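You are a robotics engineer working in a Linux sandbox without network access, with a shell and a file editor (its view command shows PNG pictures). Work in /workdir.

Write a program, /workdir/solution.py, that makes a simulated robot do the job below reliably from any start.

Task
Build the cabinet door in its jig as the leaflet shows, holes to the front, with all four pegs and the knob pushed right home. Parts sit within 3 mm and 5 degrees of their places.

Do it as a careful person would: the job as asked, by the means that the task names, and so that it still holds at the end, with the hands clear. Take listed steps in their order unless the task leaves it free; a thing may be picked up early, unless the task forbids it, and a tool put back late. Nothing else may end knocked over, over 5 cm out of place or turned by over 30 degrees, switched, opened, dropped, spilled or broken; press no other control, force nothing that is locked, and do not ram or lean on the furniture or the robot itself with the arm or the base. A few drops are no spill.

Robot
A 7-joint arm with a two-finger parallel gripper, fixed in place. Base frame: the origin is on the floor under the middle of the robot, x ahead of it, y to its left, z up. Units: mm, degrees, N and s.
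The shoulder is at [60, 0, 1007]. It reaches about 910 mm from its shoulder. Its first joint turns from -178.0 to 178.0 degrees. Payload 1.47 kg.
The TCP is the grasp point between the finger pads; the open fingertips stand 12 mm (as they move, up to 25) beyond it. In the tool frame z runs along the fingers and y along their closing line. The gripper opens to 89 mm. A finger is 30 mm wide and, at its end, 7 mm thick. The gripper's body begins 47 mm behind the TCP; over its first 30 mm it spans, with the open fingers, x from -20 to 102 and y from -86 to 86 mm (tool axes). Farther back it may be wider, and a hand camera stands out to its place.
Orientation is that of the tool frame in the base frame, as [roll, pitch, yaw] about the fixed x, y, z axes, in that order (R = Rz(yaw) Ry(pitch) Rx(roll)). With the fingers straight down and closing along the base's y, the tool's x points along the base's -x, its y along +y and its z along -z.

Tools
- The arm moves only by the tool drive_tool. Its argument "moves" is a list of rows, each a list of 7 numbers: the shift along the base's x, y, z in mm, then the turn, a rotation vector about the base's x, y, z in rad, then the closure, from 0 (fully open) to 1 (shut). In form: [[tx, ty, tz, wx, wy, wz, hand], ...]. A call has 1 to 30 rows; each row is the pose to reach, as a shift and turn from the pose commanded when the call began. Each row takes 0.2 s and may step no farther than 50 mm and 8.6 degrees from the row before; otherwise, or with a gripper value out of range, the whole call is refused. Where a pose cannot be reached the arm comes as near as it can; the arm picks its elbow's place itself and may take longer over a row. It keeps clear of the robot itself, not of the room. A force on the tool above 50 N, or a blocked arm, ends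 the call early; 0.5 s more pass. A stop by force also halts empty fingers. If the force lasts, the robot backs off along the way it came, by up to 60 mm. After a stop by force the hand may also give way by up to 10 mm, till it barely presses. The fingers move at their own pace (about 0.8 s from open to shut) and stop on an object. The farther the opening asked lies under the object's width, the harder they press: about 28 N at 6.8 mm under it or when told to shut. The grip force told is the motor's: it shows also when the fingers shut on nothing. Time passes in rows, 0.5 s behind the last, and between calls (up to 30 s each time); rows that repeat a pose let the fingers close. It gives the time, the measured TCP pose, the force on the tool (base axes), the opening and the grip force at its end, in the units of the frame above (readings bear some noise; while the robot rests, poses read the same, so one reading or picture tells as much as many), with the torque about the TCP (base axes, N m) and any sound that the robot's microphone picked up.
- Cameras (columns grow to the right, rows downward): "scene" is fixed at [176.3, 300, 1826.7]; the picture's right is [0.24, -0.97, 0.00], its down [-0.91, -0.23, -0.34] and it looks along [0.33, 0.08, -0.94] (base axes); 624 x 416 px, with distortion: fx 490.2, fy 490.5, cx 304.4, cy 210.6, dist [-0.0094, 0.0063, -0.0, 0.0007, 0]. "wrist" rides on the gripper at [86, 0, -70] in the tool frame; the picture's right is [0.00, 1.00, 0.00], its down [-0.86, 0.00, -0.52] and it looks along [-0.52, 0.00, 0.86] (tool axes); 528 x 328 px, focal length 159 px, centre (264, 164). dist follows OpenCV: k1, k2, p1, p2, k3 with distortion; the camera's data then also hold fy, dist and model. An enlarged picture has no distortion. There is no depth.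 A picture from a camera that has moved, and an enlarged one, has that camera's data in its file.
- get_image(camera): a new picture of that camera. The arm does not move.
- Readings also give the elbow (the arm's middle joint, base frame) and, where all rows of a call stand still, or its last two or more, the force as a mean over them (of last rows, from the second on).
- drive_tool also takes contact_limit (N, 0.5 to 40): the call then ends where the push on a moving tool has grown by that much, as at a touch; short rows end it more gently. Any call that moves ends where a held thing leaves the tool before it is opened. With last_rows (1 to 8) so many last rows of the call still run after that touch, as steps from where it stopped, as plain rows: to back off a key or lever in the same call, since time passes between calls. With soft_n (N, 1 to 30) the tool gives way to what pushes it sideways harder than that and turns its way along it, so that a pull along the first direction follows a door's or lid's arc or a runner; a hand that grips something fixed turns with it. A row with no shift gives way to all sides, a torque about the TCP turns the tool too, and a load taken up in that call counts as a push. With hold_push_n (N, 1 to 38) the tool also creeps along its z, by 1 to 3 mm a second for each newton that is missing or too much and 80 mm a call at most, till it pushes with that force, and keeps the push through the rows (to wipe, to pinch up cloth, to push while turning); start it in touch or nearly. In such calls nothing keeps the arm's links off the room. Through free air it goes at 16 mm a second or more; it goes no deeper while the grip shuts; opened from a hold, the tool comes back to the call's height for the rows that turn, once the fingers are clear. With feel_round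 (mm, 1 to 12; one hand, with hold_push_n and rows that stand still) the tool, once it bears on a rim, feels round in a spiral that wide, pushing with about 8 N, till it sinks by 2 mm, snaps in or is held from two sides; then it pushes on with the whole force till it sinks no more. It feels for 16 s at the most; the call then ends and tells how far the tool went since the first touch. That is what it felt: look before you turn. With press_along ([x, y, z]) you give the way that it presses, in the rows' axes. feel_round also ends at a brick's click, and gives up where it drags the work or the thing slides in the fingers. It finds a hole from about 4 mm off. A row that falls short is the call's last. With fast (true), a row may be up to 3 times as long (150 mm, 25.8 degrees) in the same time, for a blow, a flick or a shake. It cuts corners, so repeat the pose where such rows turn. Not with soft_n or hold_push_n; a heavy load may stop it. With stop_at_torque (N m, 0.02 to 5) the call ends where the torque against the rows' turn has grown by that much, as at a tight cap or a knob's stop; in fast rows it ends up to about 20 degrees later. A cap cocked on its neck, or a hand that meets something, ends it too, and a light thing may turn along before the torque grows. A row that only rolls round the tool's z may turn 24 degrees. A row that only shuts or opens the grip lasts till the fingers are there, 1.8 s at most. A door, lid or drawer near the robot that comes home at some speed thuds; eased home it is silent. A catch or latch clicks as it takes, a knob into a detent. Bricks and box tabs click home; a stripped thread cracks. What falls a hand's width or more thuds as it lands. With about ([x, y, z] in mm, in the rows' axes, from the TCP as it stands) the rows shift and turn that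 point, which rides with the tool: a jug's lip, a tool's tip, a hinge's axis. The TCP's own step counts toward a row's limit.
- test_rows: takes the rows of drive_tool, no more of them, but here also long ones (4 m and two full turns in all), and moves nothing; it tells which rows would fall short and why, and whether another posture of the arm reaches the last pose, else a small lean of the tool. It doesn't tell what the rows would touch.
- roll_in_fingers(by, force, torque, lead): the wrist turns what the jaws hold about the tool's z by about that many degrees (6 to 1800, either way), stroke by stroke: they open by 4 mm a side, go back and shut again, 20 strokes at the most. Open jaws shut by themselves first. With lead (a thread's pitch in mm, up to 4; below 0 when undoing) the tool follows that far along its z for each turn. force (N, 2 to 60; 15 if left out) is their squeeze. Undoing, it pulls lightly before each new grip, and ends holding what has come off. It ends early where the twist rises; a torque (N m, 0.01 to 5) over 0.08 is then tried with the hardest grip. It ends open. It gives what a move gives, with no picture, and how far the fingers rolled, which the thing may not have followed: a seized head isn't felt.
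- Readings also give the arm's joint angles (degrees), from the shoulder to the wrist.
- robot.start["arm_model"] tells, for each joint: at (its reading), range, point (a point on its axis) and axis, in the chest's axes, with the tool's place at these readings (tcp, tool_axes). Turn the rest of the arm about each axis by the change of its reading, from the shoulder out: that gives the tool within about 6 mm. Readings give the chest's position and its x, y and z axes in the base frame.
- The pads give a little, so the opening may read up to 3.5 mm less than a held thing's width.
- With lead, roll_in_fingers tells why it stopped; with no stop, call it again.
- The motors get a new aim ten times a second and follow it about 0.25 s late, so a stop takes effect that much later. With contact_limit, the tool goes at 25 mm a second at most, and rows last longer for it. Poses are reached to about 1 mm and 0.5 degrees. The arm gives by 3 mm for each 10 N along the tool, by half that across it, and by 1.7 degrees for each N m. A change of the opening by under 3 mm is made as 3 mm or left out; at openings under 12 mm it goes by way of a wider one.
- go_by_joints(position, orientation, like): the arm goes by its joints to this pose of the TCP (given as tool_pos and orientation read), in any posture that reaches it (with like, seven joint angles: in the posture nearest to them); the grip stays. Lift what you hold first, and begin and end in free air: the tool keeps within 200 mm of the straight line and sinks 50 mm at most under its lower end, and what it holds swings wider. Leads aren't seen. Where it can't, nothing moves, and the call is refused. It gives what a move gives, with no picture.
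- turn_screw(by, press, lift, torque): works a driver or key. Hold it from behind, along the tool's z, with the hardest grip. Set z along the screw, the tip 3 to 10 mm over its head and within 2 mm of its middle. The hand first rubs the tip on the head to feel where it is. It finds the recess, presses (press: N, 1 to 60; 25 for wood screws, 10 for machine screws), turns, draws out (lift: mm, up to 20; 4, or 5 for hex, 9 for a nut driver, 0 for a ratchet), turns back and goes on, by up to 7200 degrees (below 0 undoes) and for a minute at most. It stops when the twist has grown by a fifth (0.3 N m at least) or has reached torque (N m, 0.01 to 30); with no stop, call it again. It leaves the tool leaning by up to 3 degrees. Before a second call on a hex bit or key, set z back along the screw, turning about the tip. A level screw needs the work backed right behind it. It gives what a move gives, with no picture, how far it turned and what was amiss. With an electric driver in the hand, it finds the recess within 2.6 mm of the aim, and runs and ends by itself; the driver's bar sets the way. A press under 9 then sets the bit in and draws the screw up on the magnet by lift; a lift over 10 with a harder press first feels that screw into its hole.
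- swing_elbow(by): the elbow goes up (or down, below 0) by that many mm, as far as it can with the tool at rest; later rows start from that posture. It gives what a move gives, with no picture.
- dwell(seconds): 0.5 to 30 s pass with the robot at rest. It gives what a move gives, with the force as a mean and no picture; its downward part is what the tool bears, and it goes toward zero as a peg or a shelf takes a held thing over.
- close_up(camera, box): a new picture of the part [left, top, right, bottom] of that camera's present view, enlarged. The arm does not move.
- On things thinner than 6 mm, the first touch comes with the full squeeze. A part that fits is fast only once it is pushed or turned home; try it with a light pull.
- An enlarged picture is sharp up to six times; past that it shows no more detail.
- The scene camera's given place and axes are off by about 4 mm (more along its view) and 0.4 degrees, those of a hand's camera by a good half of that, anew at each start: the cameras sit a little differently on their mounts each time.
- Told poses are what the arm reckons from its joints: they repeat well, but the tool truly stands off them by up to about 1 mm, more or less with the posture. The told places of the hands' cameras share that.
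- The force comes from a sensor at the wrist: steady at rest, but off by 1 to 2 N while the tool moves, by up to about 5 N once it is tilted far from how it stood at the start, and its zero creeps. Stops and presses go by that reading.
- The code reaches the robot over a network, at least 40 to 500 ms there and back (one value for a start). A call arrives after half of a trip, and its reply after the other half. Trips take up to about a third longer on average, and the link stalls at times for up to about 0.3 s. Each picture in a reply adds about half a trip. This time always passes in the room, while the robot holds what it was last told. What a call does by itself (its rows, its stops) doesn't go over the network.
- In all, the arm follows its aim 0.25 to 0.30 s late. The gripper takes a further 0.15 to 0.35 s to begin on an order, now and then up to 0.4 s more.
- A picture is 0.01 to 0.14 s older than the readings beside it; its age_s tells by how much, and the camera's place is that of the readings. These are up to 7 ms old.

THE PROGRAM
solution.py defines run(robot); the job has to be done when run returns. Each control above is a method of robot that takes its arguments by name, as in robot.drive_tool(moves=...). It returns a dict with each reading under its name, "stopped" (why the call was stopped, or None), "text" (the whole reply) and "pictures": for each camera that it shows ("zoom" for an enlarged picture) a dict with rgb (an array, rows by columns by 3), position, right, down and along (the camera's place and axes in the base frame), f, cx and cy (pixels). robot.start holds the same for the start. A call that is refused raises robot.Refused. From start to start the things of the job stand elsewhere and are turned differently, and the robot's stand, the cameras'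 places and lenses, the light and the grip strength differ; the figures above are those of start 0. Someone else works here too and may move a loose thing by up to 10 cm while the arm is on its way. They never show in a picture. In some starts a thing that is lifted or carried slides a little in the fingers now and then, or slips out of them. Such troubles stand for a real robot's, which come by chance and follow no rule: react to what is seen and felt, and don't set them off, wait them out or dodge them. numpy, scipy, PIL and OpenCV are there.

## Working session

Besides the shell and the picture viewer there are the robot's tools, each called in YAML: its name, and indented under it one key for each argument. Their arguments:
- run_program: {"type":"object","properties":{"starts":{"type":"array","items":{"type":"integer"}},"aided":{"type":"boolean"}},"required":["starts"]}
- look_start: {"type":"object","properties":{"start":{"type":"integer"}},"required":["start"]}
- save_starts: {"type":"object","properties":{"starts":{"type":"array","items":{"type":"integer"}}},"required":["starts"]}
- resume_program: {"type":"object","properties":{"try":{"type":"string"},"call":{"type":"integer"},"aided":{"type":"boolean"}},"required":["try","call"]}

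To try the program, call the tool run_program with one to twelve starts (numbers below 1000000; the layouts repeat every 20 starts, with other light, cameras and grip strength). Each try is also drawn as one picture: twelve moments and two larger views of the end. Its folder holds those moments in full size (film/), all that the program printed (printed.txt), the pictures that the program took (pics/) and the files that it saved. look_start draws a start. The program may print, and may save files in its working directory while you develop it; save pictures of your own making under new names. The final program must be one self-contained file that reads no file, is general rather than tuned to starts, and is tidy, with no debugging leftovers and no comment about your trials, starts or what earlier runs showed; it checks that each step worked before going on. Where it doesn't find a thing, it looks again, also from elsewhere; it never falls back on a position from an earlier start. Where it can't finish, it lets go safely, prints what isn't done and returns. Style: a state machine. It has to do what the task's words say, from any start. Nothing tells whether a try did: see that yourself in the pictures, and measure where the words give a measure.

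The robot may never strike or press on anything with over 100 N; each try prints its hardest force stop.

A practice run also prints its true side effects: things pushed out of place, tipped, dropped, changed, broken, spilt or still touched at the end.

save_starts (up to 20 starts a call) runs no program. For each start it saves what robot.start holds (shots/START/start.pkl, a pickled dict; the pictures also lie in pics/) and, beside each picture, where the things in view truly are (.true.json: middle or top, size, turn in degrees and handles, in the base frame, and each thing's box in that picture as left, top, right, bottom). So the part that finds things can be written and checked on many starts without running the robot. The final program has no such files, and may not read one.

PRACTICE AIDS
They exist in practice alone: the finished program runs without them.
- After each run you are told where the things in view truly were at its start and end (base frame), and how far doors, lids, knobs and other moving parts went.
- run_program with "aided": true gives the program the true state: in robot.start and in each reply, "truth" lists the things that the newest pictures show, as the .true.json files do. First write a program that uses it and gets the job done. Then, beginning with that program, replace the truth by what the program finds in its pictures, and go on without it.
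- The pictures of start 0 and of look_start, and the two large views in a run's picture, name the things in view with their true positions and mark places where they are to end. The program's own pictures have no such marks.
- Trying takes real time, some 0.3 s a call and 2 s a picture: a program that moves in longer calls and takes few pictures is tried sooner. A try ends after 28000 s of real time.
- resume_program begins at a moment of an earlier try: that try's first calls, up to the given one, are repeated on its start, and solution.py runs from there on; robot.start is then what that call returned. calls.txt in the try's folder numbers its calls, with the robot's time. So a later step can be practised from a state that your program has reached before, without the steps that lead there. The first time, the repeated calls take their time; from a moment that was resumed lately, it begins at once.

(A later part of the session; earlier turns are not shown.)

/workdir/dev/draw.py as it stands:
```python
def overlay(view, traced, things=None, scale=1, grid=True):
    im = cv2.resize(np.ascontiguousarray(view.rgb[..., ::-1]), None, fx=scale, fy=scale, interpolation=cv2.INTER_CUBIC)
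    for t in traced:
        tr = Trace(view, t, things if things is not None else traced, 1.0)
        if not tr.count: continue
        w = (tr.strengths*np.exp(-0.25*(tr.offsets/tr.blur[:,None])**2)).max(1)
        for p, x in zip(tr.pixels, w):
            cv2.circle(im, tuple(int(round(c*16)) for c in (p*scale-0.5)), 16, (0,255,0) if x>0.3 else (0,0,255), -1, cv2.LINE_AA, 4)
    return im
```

```bash
cd /workdir && wc -l src/* && cat mk.sh && ls
```

```text
    76 src/10_geom.py
   150 src/20_solids.py
    81 src/25_kit.py
   216 src/30_fit.py
   163 src/32_spot.py
    38 src/35_hand.py
   128 src/37_leaflet.py
    97 src/40_kin.py
   231 src/50_arm.py
   178 src/60_bench.py
   305 src/65_plan.py
   431 src/70_build.py
  2094 total
#!/bin/sh
# ./mk.sh dev [extra files] -> traced build; ./mk.sh -> final build
cd /workdir
if [ "$1" = dev ]; then shift; cat src/*.py dev/draw.py dev/trace.py "$@" > solution.py; else cat src/*.py > solution.py; fi
python3 -m py_compile solution.py && rm -rf __pycache__
dev
mk.sh
pics
runs
shots
solution.py
src
start0
tools
v
```

```bash
cd /workdir && cat src/70_build.py
```

```text
# ---------------------------------------------------------------------------
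# The job, as a state machine: each state returns the next one
# ---------------------------------------------------------------------------

# The hand's poses on the jig for measuring it; and for looking over the bench, with the x of each picture's middle.
CLOSE_STATIONS = [shift(120, -50, 170) @ downward(180, -25), shift(0, -20, 150) @ downward(180),
                  shift(-60, 0, 170) @ downward(-90)]
FRONT_STATION = shift(0, -140, 200) @ downward(0, 25)
TOURS = [[(shift(40, -120, 310) @ downward(180, -25), (60, -230, 350)),
          (shift(0, 20, 320) @ downward(180), (-150, 150)),
          (shift(-120, -230, 255) @ downward(-50, 20), (-230, 60)),
          (shift(300, -230, 255) @ downward(50, 20), (0, 320))],
         [(shift(-330, -60, 280) @ downward(90), (-330, -100)),
          (shift(-100, 60, 320) @ downward(-120), (-200, 100)),
          (shift(200, 40, 320) @ downward(150), (100, 400)),
          (shift(60, -150, 290) @ downward(90), (-60, 200)),
          (shift(440, -130, 270) @ downward(120), (250, 500))]]


class Builder:
    ROUNDS = 20     # how often one step may be taken up anew
    SEARCHES = 5    # how often the bench is searched for one step
    # For each look at a fitted part: how proud a peg may then stand, and the force of the press that else follows.
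    CHECKS = [(0.7, 22), (1.3, 32), (2.0, 32), (2.5, 0)]

    def __init__(self, robot):
        self.arm = Arm(robot)
        self.eyes = Eyes(robot, self.arm)
        self.steps = leaflet()
        self.bench = self.step = self.planner = self.plan = None
        self.rounds = self.searches = 0
        self.checks = []    # those that are left for a part that has been let go in its berth

    def run(self):
        state = self.find_jig
        while state:
            try:
                state = state()
            except Trouble as trouble:
                print(f'{state.__name__}: {trouble}')
                self.rounds += 1
                remedy = self.trace_slip if isinstance(trouble, Slip) else self.recover
                state = remedy if self.rounds < self.ROUNDS else self.give_up

    # -- Finding things --

    def find_jig(self):
        """Look for the jig where the scene camera looks, then beside that."""
        scene, self.bench = self.eyes.whole['scene'].pose, None
        bearing = heading(scene[:3, 3] + scene[:3, 2] * (BENCH_TOP - scene[2, 3]) / scene[2, 2])
        aside = (0, -40, 40, -80, 80)[self.rounds % 5]
        area = patch(turn(Z, bearing + aside - 90) @ shift(0, 560, BENCH_TOP), span(1100), span(700))
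        self.arm.travel(area.pose @ shift(0, -20, 330) @ downward(180, -20), [Thing(area.shape, shift(z=270) @ area.pose)])
        view = self.eyes.look('wrist', apply(area.pose, box_corners(span(1100), span(700), [0])))
        view.learn_grey()
        if not (jig := find_level([view], JIG, area, [])):
            raise Trouble('the jig was not found')
        jig.pose = shift(*jig.place[:2], BENCH_TOP) @ turn(Z, heading(jig.pose[:3, 0]))
        self.bench = Bench(jig, self.steps)
        return self.calibrate

    def calibrate(self):
        """Measure the jig, and with it how the wrist camera sits."""
        jig, views = self.bench.jig, []
        for station in CLOSE_STATIONS:
            self.stand_at(station)
            views += [self.look_over('wrist', span(170, x), [-40, 45], [0, 80]) for x in (-85, 85)]
        doubts = {jig: doubt([3, 3, 0], [0, 0, 0.6]), views[0].mount: doubt([2, 2, 3], 0.3)}
        if measure(views, [jig], [], doubts, 10).support < 0.4:
            raise Trouble('the jig could not be measured')
        self.bench = Bench(jig, self.steps)
        return self.choose

    def look_around(self):
        """Look over the bench from several sides, and from others if that was in vain."""
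        bench, views = self.bench, []
        for station, middles in TOURS[self.searches % len(TOURS)]:
            self.stand_at(shift(self.searches // 2 * 70) @ station)
            self.arm.set_gap(FULL_GAP)
            here = [self.look_over('wrist', span(360, x), [-215, 100]) for x in middles]
            if not views and not self.searches:
                here[0].learn_grey()
            mount = copy.copy(here[0].mount)    # the arm errs a little, in each posture in its own way
            for view in here:
                view.mount = mount
            views += here
        self.searches += 1
        if not bench.find_fixtures(views):
            raise Trouble('the racks were not found')
        above = [self.look_over('scene', span(360, x), [-215, 100]) for x in (-170, 150)]
        above[0].learn_grey()
        measure(above, bench.things(), bench.things(), {above[0].mount: doubt([3, 3, 6], 0.35)}, 22)
        bench.take_stock(views + above)
        return self.choose

    # -- One step of the leaflet --

    def choose(self):
        step = next((step for step in self.steps if not step.part), None)
        if not step:
            return self.inspect
        if step is not self.step:
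            self.step, self.rounds, self.searches = step, 0, 0
        self.rounds += 1
        self.planner, self.plan = Planner(self.arm, self.bench, step), None
        if self.rounds >= self.ROUNDS:
            return self.give_up
        if self.bench.stock(step.kind):
            return self.approach
        return self.look_around if self.searches < self.SEARCHES else self.give_up

    def approach(self):
        """Hover before a part and make sure of where it lies."""
        self.plan = self.planner.plan()
        for _ in range(4):
            part = self.plan.part
            if self.arm.gap > self.plan.gap + 3:
                self.arm.set_gap(self.plan.gap)
            self.go(self.plan.hover)
            if not self.bench.confirm([self.eyes.look('wrist', part.corners, 12)], part):
                return self.look_around
            self.plan = self.planner.plan()
            distance, angle = apart(self.arm.aim, self.plan.hover)
            if self.plan.part is part and distance < 25 and angle < 16:
                return self.grasp if self.plan.gap else self.drag
        raise Trouble(f'the {self.step.name} could not be measured')

    def drag(self):
        """Slide a part to where the fingers have room to take it."""
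        arm, plan = self.arm, self.plan
        arm.set_gap(0)
        arm.drive(plan.hover)
        arm.drive(shift(z=10) @ plan.pick, limit=6)
        if not arm.drive(shift(z=-20) @ plan.pick, pace=2, limit=4):
            arm.drive(shift(z=-5) @ arm.aim)
            arm.drive(shift(*(plan.berth.pose() - plan.start)[:3, 3]) @ arm.aim, pace=5, limit=20)
            plan.part.pose = plan.berth.pose()
        arm.drive(shift(z=40) @ arm.aim)
        return self.choose

    def grasp(self):
        arm, plan = self.arm, self.plan
        arm.set_gap(plan.gap)
        arm.drive(plan.hover)
        touched = not arm.drive(plan.pick, limit=8)
        if touched and apart(arm.aim, plan.pick)[0] > 4:
            raise Trouble('the fingers met something')
        if not touched and hand_at(shift(z=-3) @ plan.pick, plan.gap).clearance(self.bench.obstacles(plan.part), 0) < 0:
            touched = not arm.drive(shift(z=-6) @ plan.pick, pace=1, limit=4)   # feel for what the part lies on
            if not touched:
                arm.drive(plan.pick)
        if touched:
            arm.drive(shift(z=0.7 + fingertip(plan.grip.width) - fingertip(plan.gap)) @ arm.aim)
        arm.set_gap(0)
        if not -3.8 < arm.gap - plan.grip.width < 2.5:
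            raise Trouble(f'the fingers did not close on the {self.step.name} as they should')
        arm.held, arm.in_hand = plan.part, inv(arm.aim) @ plan.start
        if not arm.drive(shift(z=35) @ arm.aim, limit=38):
            arm.held = None
            raise Trouble(f'the {self.step.name} does not come up')
        return self.carry

    def carry(self):
        """Bring the part before its berth, and see how it has kept its place in the fingers."""
        self.go(self.plan.berth.porch @ inv(self.arm.in_hand))
        self.sight_held()
        return self.fit

    def fit(self):
        arm, berth = self.arm, self.plan.berth
        across = np.cross(berth.way, X)
        for attempt, offset in enumerate([0 * X, 1.5 * across, -1.5 * across, 1.5 * X, -1.5 * X]):
            self.align()
            offset = shift(*(berth.host.pose[:3, :3] @ offset))
            before = offset @ berth.pose(berth.mouth + STAND_OFF) @ inv(arm.in_hand)
            arm.drive(before, limit=6)
            if self.push(offset, 14 + 2 * attempt):
                return self.release
            back = (arm.aim - before)[:3, 3] @ berth.inward + 10
            arm.drive(shift(*(-back * berth.inward)) @ arm.aim, limit=25)
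            arm.rest()
            self.sight_held()
        raise Trouble(f'the {self.step.name} does not go in')

    def release(self):
        arm, part, berth = self.arm, self.plan.part, self.plan.berth
        gap = self.planner.opening(part, berth.pose(max(berth.proud(part), 0) + 3), arm.grip)
        arm.held, part.pose, self.checks = None, berth.pose(), self.CHECKS * berth.final
        arm.set_gap(gap or arm.gap + 8)
        arm.drive(arm.aim @ shift(z=-HOVER), 15)
        if berth.final:
            return self.check
        self.bench.let_settle(part)
        return self.choose

    def check(self):
        """See that the part is right home, and press it if it is not."""
        part, berth = self.plan.part, self.plan.berth
        tolerance, force = self.checks[0]
        there = self.sight_seated() or self.feel_seated()
        silent = part.shape is KNOB and force and not self.arm.snapped
        self.step.done = there and berth.proud(part) < (tolerance if part.shape is PEG else 2.2) and not silent
        if there and force and not self.step.done:
            del self.checks[0]
            self.press(force)
            return self.check
        self.checks = []
        if there and not (self.step.done or self.step.kind.plug):
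            raise Trouble(f'the {self.step.name} does not go right home')
        self.bench.loose.remove(part)
        if not there:
            raise Trouble(f'the {self.step.name} is not in its place')
        self.step.part, part.pose = part, self.bench.jig.pose @ self.step.seat
        return self.choose

    # -- The ends --

    def inspect(self):
        """Draw the hand away, and see that the door stands true in its jig."""
        jig, door = self.bench.jig, joined(self.bench.door, self.bench.jig.pose)
        self.stand_at(FRONT_STATION)
        views = [self.look_over('wrist', span(170, x), [-40, 10], [0, 240]) for x in (-85, 85)]
        doubts = {door: doubt(0.7, [0.7, 0.1, 0.1], shift(z=50)), views[0].mount: doubt(0.7, 0.2)}
        share = measure(views, [door, jig], [door, jig], doubts, 10).share
        off = np.abs(door.corners - apply(jig.pose, door.shape.corners)).max()
        left = [f'the {step.name} is not right home' for step in self.steps if not step.done]
        left += ['the door does not stand true in its jig'] * bool(share < SEEN or off > 3)
        print('Not done: ' + '; '.join(left) if left else 'The door is built.')

    def trace_slip(self):
        """Find out where a part is that has left the fingers: in its berth, or else somewhere on the bench."""
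        berth = self.plan.berth
        self.back_off()
        self.checks = self.CHECKS * bool(berth.final and berth.holds(self.plan.part) and self.feel_seated())
        return self.check if self.checks else self.look_around

    def recover(self):
        """Get clear after a trouble, and go on from what is then seen."""
        arm, plan = self.arm, self.plan
        if not self.step:
            return self.find_jig
        if plan:
            plan.grip.cost += 5
        self.back_off()
        if self.checks:
            return self.check
        if arm.held and (plan := self.planner.plan_anew(plan.berth)):
            self.plan, arm.in_hand = plan, inv(plan.grip.pose)
            return self.carry
        self.let_go()
        return self.look_around

    def give_up(self):
        print('Not done:', ', '.join(step.name for step in self.steps if not step.done) or 'the last look at the door')
        for means in (self.back_off, self.let_go, lambda: self.stand_at(TOURS[0][0][0])) if self.step else ():
            with contextlib.suppress(Trouble):
                means()

    # -- Means --

    def go(self, pose):
        self.arm.travel(pose, self.bench.obstacles(but=self.arm.held))

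    def stand_at(self, station):
        """Go to a pose on the jig, or as near to it as the arm reaches with ease and the things leave room."""
        pose = self.bench.jig.pose @ station
        for _ in range(12):
            if hand_at(pose, FULL_GAP).clearance(self.bench.obstacles(), 20) < 20:
                pose = shift(z=20) @ pose
            elif not any(strain < 45 for strain, _ in self.arm.kinematics.postures(pose)):
                pose = shift(*(25 * np.sign(450 - np.linalg.norm(pose[:2, 3])) * unit(pose[:2, 3]))) @ pose
            else:
                break
        self.go(pose)

    def look_over(self, camera, x, y, z=(0,)):
        return self.eyes.look(camera, apply(self.bench.jig.pose, box_corners(x, y, z)))

    def back_off(self):
        """Draw the hand back from what it touches, with what it holds."""
        arm = self.arm
        if not arm.held and arm.closure == 1:
            arm.set_gap(arm.gap + 13)
        if arm.clearance(arm.aim, self.bench.obstacles(but=arm.held), arm.ROOM) < arm.ROOM:
            way = arm.aim[:3, 2]
            if arm.held:
                berth = self.plan.berth
                way = berth.inward if berth.holds(arm.held, 2 * STAND_OFF) else -Z
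            arm.drive(shift(*(-50 * way)) @ arm.aim, limit=25)

    def let_go(self):
        """Lower what is in the hand onto a free place of the bench, however it sits in the fingers."""
        arm, bench, part = self.arm, self.bench, self.arm.held
        if not part:
            return
        for _, berth in self.planner.spare_places(part, turned_like(inv(bench.jig.pose) @ part.pose))[:8]:
            with contextlib.suppress(Trouble):
                self.go(berth.pose(50) @ inv(arm.in_hand))
                break
        with contextlib.suppress(Trouble):
            arm.drive(shift(z=BENCH_TOP - 20 - part.corners[:, 2].min()) @ arm.aim, limit=5)
        arm.held = None
        bench.let_settle(part)
        self.back_off()

    def sight(self, part, sure, unsure, strays, more_views=()):
        """Measure a part together with the host of its berth; return the share of its edges that was found.

        It is sought where it should be, with little and with much doubt, and then from some stray poses."""
        bench, berth, expected = self.bench, self.plan.berth, part.pose
        depths = apply(inv(berth.host.pose), part.corners) @ berth.way
        views = [self.eyes.look('scene', part.corners, 35), self.eyes.look('wrist', part.corners, 20), *more_views]
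        if np.ptp(depths) > 100:
            views.append(self.eyes.look('wrist', part.corners[depths > depths.max() - 10], 30))
        scene, things = views[0], [thing for thing in bench.things(but=part)
                                   if thing not in bench.door and thing.shape is not berth.host.shape] + [berth.host]

        def attempt(pose, spread, reach):
            part.pose, berth.host.pose, scene.mount = pose, berth.nominal, copy.copy(self.eyes.mounts['scene'])
            doubts = {part: spread, berth.host: doubt([0.9, 0.5, 0.6], [0.6, 0.05, 0.1], shift(z=60)),
                      scene.mount: doubt(1.2, 0.1, inv(scene.pose) @ pose)}
            return measure(views, [part, berth.host], [part, *things], doubts, reach).share, part.pose, berth.host.pose

        far = 10 + part.shape.radius / 15
        results = [attempt(expected, sure, 5), attempt(expected, unsure, far)]
        odds = np.array([(1 + 2.5 / part.shape.radius) * results[0][0], results[1][0]])
        if strays and odds.max() < 0.66:
            swarm = Swarm(views, part.shape, things)
            results += [attempt(pose, unsure / 2, far / 2) for pose in strays(swarm)]
            shares, poses, _ = map(np.array, zip(*results))
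            odds = np.r_[odds, 0.82 * shares[2:]] * (0.3 + swarm.colour(poses, swarm.inner)[0])
        share, part.pose, berth.host.pose = results[odds.argmax()]
        return share

    def sight_held(self):
        """Measure the part in the hand, which may have slid or swung in the fingers; tell how far it did."""
        arm, part = self.arm, self.arm.held
        expected, pads = part.pose, inv(arm.in_hand) @ shift(z=15)

        def strays(swarm):
            steps = 14 * CHANCE.normal(size=(2, 3000, 3))
            slid = expected @ pads @ nudges(steps[0] * (X + Z), steps[1] * Y) @ inv(pads)
            return swarm.climb(slid, False, arm.pose[:3, 1])[:4]

        unsure = doubt([4, 0.5, 4], [0.3, 3, 0.3], pads)
        if self.sight(part, doubt(0.35, 0.25, pads), unsure, None if self.step.kind.plug else strays) < 0.33:
            part.pose = expected
            raise Trouble(f'the {self.step.name} is not seen in the fingers')
        arm.in_hand = inv(arm.pose) @ part.pose
        return np.abs(part.corners - apply(expected, part.shape.corners)).max()

    def sight_seated(self):
        """Measure the part that has been put into its berth; tell whether it is there."""
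        part, berth = self.plan.part, self.plan.berth
        along, mouth = np.abs(berth.way), shift(*(part.shape.high * berth.way / 2))
        unsure = doubt(0.5 + 4 * along, min(3, 50 / part.shape.radius) * (1.1 - along), mouth)
        views = []
        if self.step.kind.plug:     # from straight ahead, a plug that sags looks like one that stands proud
            views.append(self.eyes.look('wrist', part.corners, 20))
            with contextlib.suppress(Trouble):
                self.arm.drive(shift(*-70 * np.sign(berth.seat[0, 3]) * berth.nominal[:3, 0]) @ self.arm.aim, limit=6)
        outs = [berth.pose(out) for out in (0, 6, 12, 18)]
        share = self.sight(part, doubt(0.4 + 1.5 * along, 0.3), unsure, lambda _: outs, views)
        return share > (0.48 if part.shape is PEG else 0.3)

    def align(self):
        arm, berth = self.arm, self.plan.berth
        for _ in range(3):
            left = arm.aim
            if berth.final and self.planner.placing_cost(arm.held, arm.grip, berth) == np.inf:
                raise Trouble(f'the {self.step.name} has slid too far in the fingers')
            arrived = arm.drive(berth.pose(berth.mouth + STAND_OFF) @ inv(arm.in_hand), limit=6)
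            if not arrived:
                arm.drive(left, limit=15)
            arm.rest()
            if self.sight_held() < 1.2 and arrived:
                break

    def push(self, offset, force):
        """Push the part in the hand into its berth; tell whether it went in."""
        arm, part, berth = self.arm, self.plan.part, self.plan.berth
        idle, short = arm.force, min(self.planner.shortfall(part, arm.grip, berth), 0.7 * berth.mouth if berth.early
                                        else berth.mouth / 4)
        arm.drive(offset @ berth.pose(short or (-3 if berth.mouth else -0.5)) @ inv(arm.in_hand), limit=6)
        if berth.final and self.step.kind.plug:
            if berth.proud(part) + berth.give > berth.mouth - 6:
                arm.shove(berth.inward, force - 4, berth.proud(part) + berth.give, idle)
            if berth.proud(part) + 0.8 * berth.give > berth.mouth - 4:
                return False
            arm.shove(berth.inward, 19, berth.proud(part) + berth.give + 3, idle)
            return True
        if berth.proud(part) > short + 2 and berth.mouth:
            arm.shove(berth.inward, force, berth.proud(part) - short + 3, idle)
        if berth.proud(part) > short + 2.5:
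            self.sight_held()
        return berth.proud(part) < short + (2.5 if berth.mouth else 9)

    @contextlib.contextmanager
    def fingertips(self, out):
        """Set the shut fingers `out` mm before the head of the part in the berth, and take them away afterward."""
        arm, berth, head = self.arm, self.plan.berth, self.step.kind.head.pose
        tip = apply(head, [-15 * self.step.kind.plug, 0, fingertip(0)])
        aside = apply(self.plan.part.pose, tip) - apply(berth.pose(), tip)
        before = shift(*aside) @ berth.pose(out) @ head
        arm.set_gap(0)
        self.go(before @ shift(z=-HOVER / 2))
        arm.drive(before, limit=6)
        yield
        arm.drive(before, 5)
        arm.drive(before @ shift(z=-HOVER / 2), 15)
        arm.set_gap(30)

    def feel_seated(self):
        """Feel for the part in its berth; tell whether it is there."""
        arm, part, berth = self.arm, self.plan.part, self.plan.berth
        part.pose = berth.pose()
        with self.fingertips(22):
            start = arm.pose
            touched = not arm.drive(shift(*(31 * berth.inward)) @ arm.aim, pace=2, limit=3.5)
            part.pose = berth.pose(23 + berth.give / 5 - (arm.pose - start)[:3, 3] @ berth.inward)
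        return touched

    def press(self, force):
        """Press the part in the berth home."""
        berth = self.plan.berth
        with self.fingertips(8):
            self.arm.shove(berth.inward, force, berth.proud(self.plan.part) + berth.give + 15, self.arm.force)


def run(robot):
    Builder(robot).run()
```

```bash
cd /workdir && cat src/65_plan.py
```

```text
# ---------------------------------------------------------------------------
# Planning: which part to take, in which grip, and where to put it
# ---------------------------------------------------------------------------

HOVER = 60.0        # how far behind a grip the hand stops to look
STAND_OFF = 7.0     # how far before an opening a part is lined up
SPARE_PLACES = list(itertools.product((0, -30, 30, -100, 100), (-110, -95, -125, -80, -140, -155)))   # before the jig


@dataclass(eq=False)
class Berth:
    """A place for a part, and the way into it, in the axes of the thing that takes it."""

    host: Thing
    seat: np.ndarray
    way: np.ndarray
    mouth: float            # how far from the seat the part has to enter
    lead: np.ndarray        # from where it is brought before the mouth
    final: bool = False     # it is the part's place in the door
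    early: float = 0.0      # how far before the seat the part may be let go

    def __post_init__(self):
        self.nominal = self.host.pose

    def pose(self, out=0.0):
        return self.host.pose @ shift(*(-out * self.way)) @ self.seat

    @property
    def inward(self):
        return self.host.pose[:3, :3] @ self.way

    @property
    def porch(self):
        return self.host.pose @ shift(*(self.lead - (self.mouth + STAND_OFF) * self.way)) @ self.seat

    @property
    def give(self):
        """How far the host yields to a push."""
        return DOOR_GIVE * (self.seat[2, 3] - 70) * self.way[1]

    def proud(self, part):
        """How far a part is from being right in."""
        return (self.seat[:3, 3] - apply(inv(self.host.pose), part.place)) @ self.way

    def holds(self, part, slack=0.0):
        """Whether a part is in the mouth, or within `slack` mm of it."""
        return apart(part.pose, self.pose())[0] < self.mouth + slack


@dataclass(eq=False)
class Plan:
    part: Thing
    start: np.ndarray       # the part's pose, among those that its symmetry allows
    grip: Grip
    tipped: bool = False    # the grip tips the part into that pose
    berth: Berth = None
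    gap: float = 0.0        # the opening with which the hand comes to the part

    def pick(self):
        return self.start @ self.grip.pose

    @property
    def hover(self):
        return self.pick @ shift(z=-HOVER)


def slant_cost(tool):
    """A hand is best that closes level and points down, or else away from the robot."""
    return 20 * (1 + tool[2, 2]) + 60 * abs(tool[2, 1]) + 20 * max(0, -tool[:2, 2] @ unit(tool[:2, 3]))


def turning_cost(a, b):
    return 2 * (3 - np.sum(a[:3, :3] * b[:3, :3]))


def moving_cost(a, b):
    turning = turning_cost(a, b)
    return turning + 3 * (turning > 0.1) + np.linalg.norm((a - b)[:3, 3]) / 30


def cheapest(options, surcharge):
    """Of (cost, option) pairs, the one that costs least with its surcharge, or (inf, None)."""
    best = (np.inf, None)
    for cost, option in sorted(options, key=first):
        if cost >= best[0]:
            break
        cost += surcharge(option)
        if cost < best[0]:
            best = (cost, option)
    return best


class Planner:
    """Plans the next move of one of the leaflet's steps."""

    def __init__(self, arm, bench, step):
        self.arm, self.bench, self.step = arm, bench, step
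        self.strains, self.openings, self.failed = {}, {}, []
        door = joined(bench.door, bench.jig.pose) if bench.door else copy.copy(bench.jig)
        self.home = Berth(door, step.seat, Y if step.kind.plug else -Z, step.kind.mouth, -50 * Y, final=True)
        self.homes = [self.home]
        if step.kind.shape is PANEL:        # if it can't be lifted over the rails' tenons, it may pass between them
            self.home.early = 24
            self.homes.append(replace(self.home, mouth=118, early=18))
        if step.kind.shape is KNOB_STILE:   # with a finger under it, it can be set on the tenons' ends
            self.homes.append(replace(self.home, early=18))

    def strain(self, pose):
        """What it costs the arm to reach a pose; infinite if it can't."""
        key = (*(pose[:3, :3] * 8).round().ravel(), *(pose[:3, 3] / 6).round())
        if key not in self.strains:
            kinematics, fixed = self.arm.kinematics, [self.bench.bounds, *self.bench.door]
            self.strains[key] = min([max(0.0, cost - 15) / 2 for cost, joints in kinematics.postures(pose)
                                     if Limbs(kinematics, joints).clearance(fixed, 16) > 15], default=np.inf)
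        return self.strains[key] + 2 * max(0.0, 10 - self.arm.kinematics.slack(pose))

    def opening(self, part, pose, grip, rooms=(16, 10, 5)):
        """The widest useful opening with which the hand gets to and from a part at a pose, or 0."""
        tool, others = pose @ grip.pose, self.bench.obstacles(but=part)
        if tool[2, 2] > 0.1 or hand_at(tool, grip.width).clearance(others, 1) < 1:
            return 0
        others.append(Thing(part.shape, pose))
        for room in rooms:
            gap = max(grip.width + room, 13)
            if all(hand_at(tool @ shift(z=-back), gap).clearance(others, 1) >= 1 for back in (0, 12, 30, HOVER)):
                return gap
        return 0

    def barred(self, part, poses):
        """Whether another loose part is in a part's way at one of these poses."""
        others = [other for other in self.bench.loose if other is not part]
        return any(Thing(part.shape, pose).clearance(others, 0) < -2.5 for pose in poses)

    def shortfall(self, part, grip, berth):
        """How far before its seat a part must be let go, for want of room for the hand; infinite if too far."""
        outs = np.arange(0, berth.early + 1 + 8 * (part is self.arm.held), 3)
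        return next((out for out in outs if self.opening(part, berth.pose(out), grip)), np.inf)

    def placing_cost(self, part, grip, berth):
        """What it costs to bring a part into a berth; infinite if the hand can't."""
        before = berth.pose(berth.mouth + STAND_OFF) @ grip.pose
        cost = self.shortfall(part, grip, berth) if self.arm.kinematics.slack(before) > 0 else np.inf
        if cost < np.inf:
            cost += max(self.strain(berth.porch @ grip.pose), self.strain(before)) + 40 * (berth in self.homes[1:])
        return cost + 16 * (cost < np.inf and self.strain(shift(z=25) @ before) == np.inf)

    def spare_places(self, part, attitude):
        """(room, berth) for a part on the bench, the roomiest first."""
        berths = [Berth(copy.copy(self.bench.jig), shift(x, y) @ resting(part.shape, attitude), -Z, 0, 20 * Z)
                  for x, y in SPARE_PLACES]
        rooms = [Thing(part.shape, berth.pose()).clearance(self.bench.things(but=part), 45) for berth in berths]
        return sorted(zip(rooms, berths), key=lambda entry: -entry[0])

    def free_slots(self, part):
        rack, seats = self.bench.slots(part.shape)
        others = [thing for thing in self.bench.things(but=part) if thing is not rack]
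        return [Berth(copy.copy(rack), seat @ yaw, -Z, 0 if part.shape is PEG else 28, 20 * Z)
                for seat in seats for yaw in turns(Z, 2)
                if part.shape is not KNOB and Thing(part.shape, rack.pose @ seat).clearance(others, 5) >= 5]

    def ledges(self, part):
        """Berths that leave room for a finger under a stile: the jig's rear blocks, or the rails' tenons."""
        if part.shape is not self.step.kind.shape:
            return []
        if self.bench.door:
            return [replace(self.homes[-1], seat=self.step.seat @ turn(Z, 180), final=False)]
        leaning = shift(0, 34.5, 80) @ turn(X, -12) @ shift(0, FACE, 22.5)
        return [Berth(copy.copy(self.bench.jig), leaning @ yaw, -Z, 0, 20 * Z) for yaw in turns(Z, 2)]

    def perches(self, part):
        """Groups of berths where a part can be set down for a new grip, the best first."""
        spare = [[berth for attitude in attitudes for room, berth in self.spare_places(part, attitude)[:2] if room > 6]
                 for attitudes in self.bench.kinds[part.shape].perches]
        yield from [spare[0], self.ledges(part), spare[1]] if part.shape in STILES else [self.free_slots(part), *spare]

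    def stances(self, part):
        """A part's pose; for an upright panel also that tipped toward the robot, as far as its slot lets it."""
        foot = shift(*part.place[:2], BENCH_TOP + 17) @ turned_like(self.bench.jig.pose)
        upright = part.shape is PANEL and abs(part.pose[2, 1]) < 0.025
        return [part.pose] + [foot @ turn(X, 3.5) @ inv(foot) @ part.pose] * bool(upright)

    def _best(self, parts, grips, berths, useful=lambda berth: True):
        """The cheapest plan that takes one of the parts to one of the useful berths, or None."""
        useful = functools.lru_cache(maxsize=None)(useful)
        scene = np.array([part.pose for part in self.bench.loose]).tobytes()
        seats = [(berth.pose(), berth) for berth in berths]
        slants = {grip: [(slant_cost(seat @ grip.pose), berth) for seat, berth in seats if seat[2] @ grip.pose[:, 2] < 0.1]
                  for grip in grips}
        least = {grip: min(map(first, options)) for grip, options in slants.items() if options}

        def berth_cost(part, grip, berth):
            cost = self.placing_cost(part, grip, berth)
            return cost if cost < np.inf and useful(berth) else np.inf

        @functools.lru_cache(maxsize=None)
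        def placing(part, grip):
            return cheapest(slants[grip], lambda berth: berth_cost(part, grip, berth))

        def surcharge(plan):
            key = (scene, plan.start.tobytes(), plan.grip)
            if key not in self.openings:
                self.openings[key] = self.arm.kinematics.slack(plan.pick) > 0 and self.opening(
                    plan.part, plan.start, plan.grip, (24, 18) if plan.tipped else (16, 10, 5))
            plan.gap = self.openings[key]
            cost, plan.berth = placing(plan.part, plan.grip) if plan.gap else (np.inf, None)
            if plan.berth:
                cost += turning_cost(plan.start, plan.berth.pose()) + 2 * max(plan.grip.width + 16 - plan.gap, 0)
                cost += max(self.strain(plan.hover), self.strain(plan.pick)) - least[plan.grip]
            return cost

        parts = [part for part in parts if not self.barred(part, [shift(z=z) @ part.pose for z in range(6, 70, 4)])]
        starts = [(part, pose @ symmetry, pose is not part.pose) for part in parts for pose in self.stances(part)
                  for symmetry in self.bench.kinds[part.shape].symmetries]
        plans = [Plan(part, start, grip, tipped) for part, start, tipped in starts for grip in least
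                 if start[2] @ grip.pose[:, 2] < 0.1]
        return cheapest([(plan.grip.cost + least[plan.grip] + 8 * plan.tipped + slant_cost(plan.pick)
                          + moving_cost(self.arm.pose, plan.pick), plan) for plan in plans], surcharge)[1]

    def _homeward(self, parts, groups):
        """A plan to the door, else to a perch from which one leads on, among so many groups; or None."""
        way_in = [self.home.pose(out) for out in np.arange(0, self.home.mouth + 2 * STAND_OFF, 4)]
        plan = self._best([part for part in parts if not self.barred(part, way_in)], self.step.kind.grips, self.homes)
        for part in parts:
            for rank, berths in zip(range(0 if plan else groups), self.perches(part)):
                if plan := self._via(part, berths, lambda: self._homeward([part], rank)):
                    break
        return plan

    def _leads_on(self, part, berth, sequel):
        """Whether a function finds a plan once a part has been put into a berth."""
        pose, part.pose = part.pose, berth.pose()
        self.bench.let_settle(part)
        plan, part.pose = sequel(), pose
        return plan is not None

    def _via(self, part, berths, sequel):
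        """A plan that takes a part to one of the berths, such that a function then finds a plan; or None."""
        handles = self.bench.kinds[part.shape].handles
        return self._best([part], handles, berths, lambda berth: self._leads_on(part, berth, sequel))

    def _drag(self, part):
        """A plan that slides a part under the shut fingertips to where it has the most room, or None."""
        jig, things, obstacles = self.bench.jig.pose, self.bench.things(but=part), self.bench.obstacles(but=part)

        def room(way):
            moved = Thing(part.shape, shift(*way) @ part.pose)
            return moved.clearance(things, 30) if apply(inv(jig), moved.corners)[:, 1].min() > -200 else -np.inf

        def passable(way, tool):
            return all(room(share * way) > min(room(0 * way), 0) - 1.5 and self.strain(shift(*share * way) @ tool) < 60
                       and hand_at(shift(*share * way) @ tool, 0).clearance(obstacles, 2) > 1.5
                       for share in np.linspace(0, 1, 5))

        top = shift(*part.place[:2], part.corners[:, 2].max()) @ turned_like(jig)
        tools = [top @ grip_at(-ahead * Y, downward(yaw, tilt), 0, 0, 15 * bool(tilt)).pose
                 for ahead in (0, 12) for tilt in (0, 15, 30) for yaw in (0, 90, -90, 180)]
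        ways = [far * (jig @ yaw)[:3, 0] for yaw in turns(Z, 8) for far in (15, 25, 40, 60, 90, 130)]
        gains = [(room(way) - room(0 * way) - np.linalg.norm(way) / 20, way) for way in ways]
        for (gain, way), tool in itertools.product(sorted(gains, key=first, reverse=True), tools):
            if gain > 2 and passable(way, tool) and self.strain(tool @ shift(z=-HOVER)) < 60:
                berth = Berth(copy.copy(self.bench.jig), inv(jig) @ shift(*way) @ part.pose, -Z, 0, 0 * Z)
                return Plan(part, part.pose, Grip(inv(part.pose) @ tool, 0), berth=berth)
        return None

    def _onward(self, parts):
        """A plan that brings one of the parts nearer to the door, if need be by dragging it; or None."""
        if plan := self._homeward(parts, 3):
            return plan
        for plan in filter(None, map(self._drag, parts)):
            if self._leads_on(plan.part, plan.berth, lambda: self._homeward([plan.part], 2)):
                return plan
        return None

    def plan(self):
        """Bring a part of the step's kind nearer to the door, or else move a part that is in its way."""
        parts = self.bench.stock(self.step.kind)
        if plan := self._onward(parts):
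            return plan
        seated = Thing(self.step.kind.shape, self.home.pose())
        for other in self.bench.loose:
            if other.clearance([seated] + [part for part in parts if part is not other], 45) < 45:
                for berths in self.perches(other):
                    if plan := self._via(other, berths, lambda: self._onward(parts)):
                        return plan
        if plan := next(filter(None, map(self._drag, parts)), None):
            return plan
        raise Trouble(f'there is no way to grip the {self.step.name}')

    def plan_anew(self, failed):
        """For the part in the hand: a plan to a berth in place of a failed one, mostly for a new grip; or None."""
        arm, part = self.arm, self.arm.held
        grips = [Grip(symmetry @ arm.grip.pose, arm.gap) for symmetry in self.bench.kinds[part.shape].symmetries]
        untried = self.homes if failed.final and self.placing_cost(part, arm.grip, failed) == np.inf else []
        self.failed.append(failed.pose())
        for berths in itertools.chain([untried], self.perches(part)) if len(self.failed) < 4 else []:
            berths = [berth for berth in berths
                      if berth.final or all(apart(berth.pose(), pose)[0] > 9 for pose in self.failed)]
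            options = [(slant_cost(berth.pose() @ grip.pose), Plan(part, arm.pose @ inv(grip.pose), grip, berth=berth))
                       for grip in grips for berth in berths]
            if plan := cheapest(options, lambda plan: self.placing_cost(part, plan.grip, plan.berth))[1]:
                return plan
        return None
```

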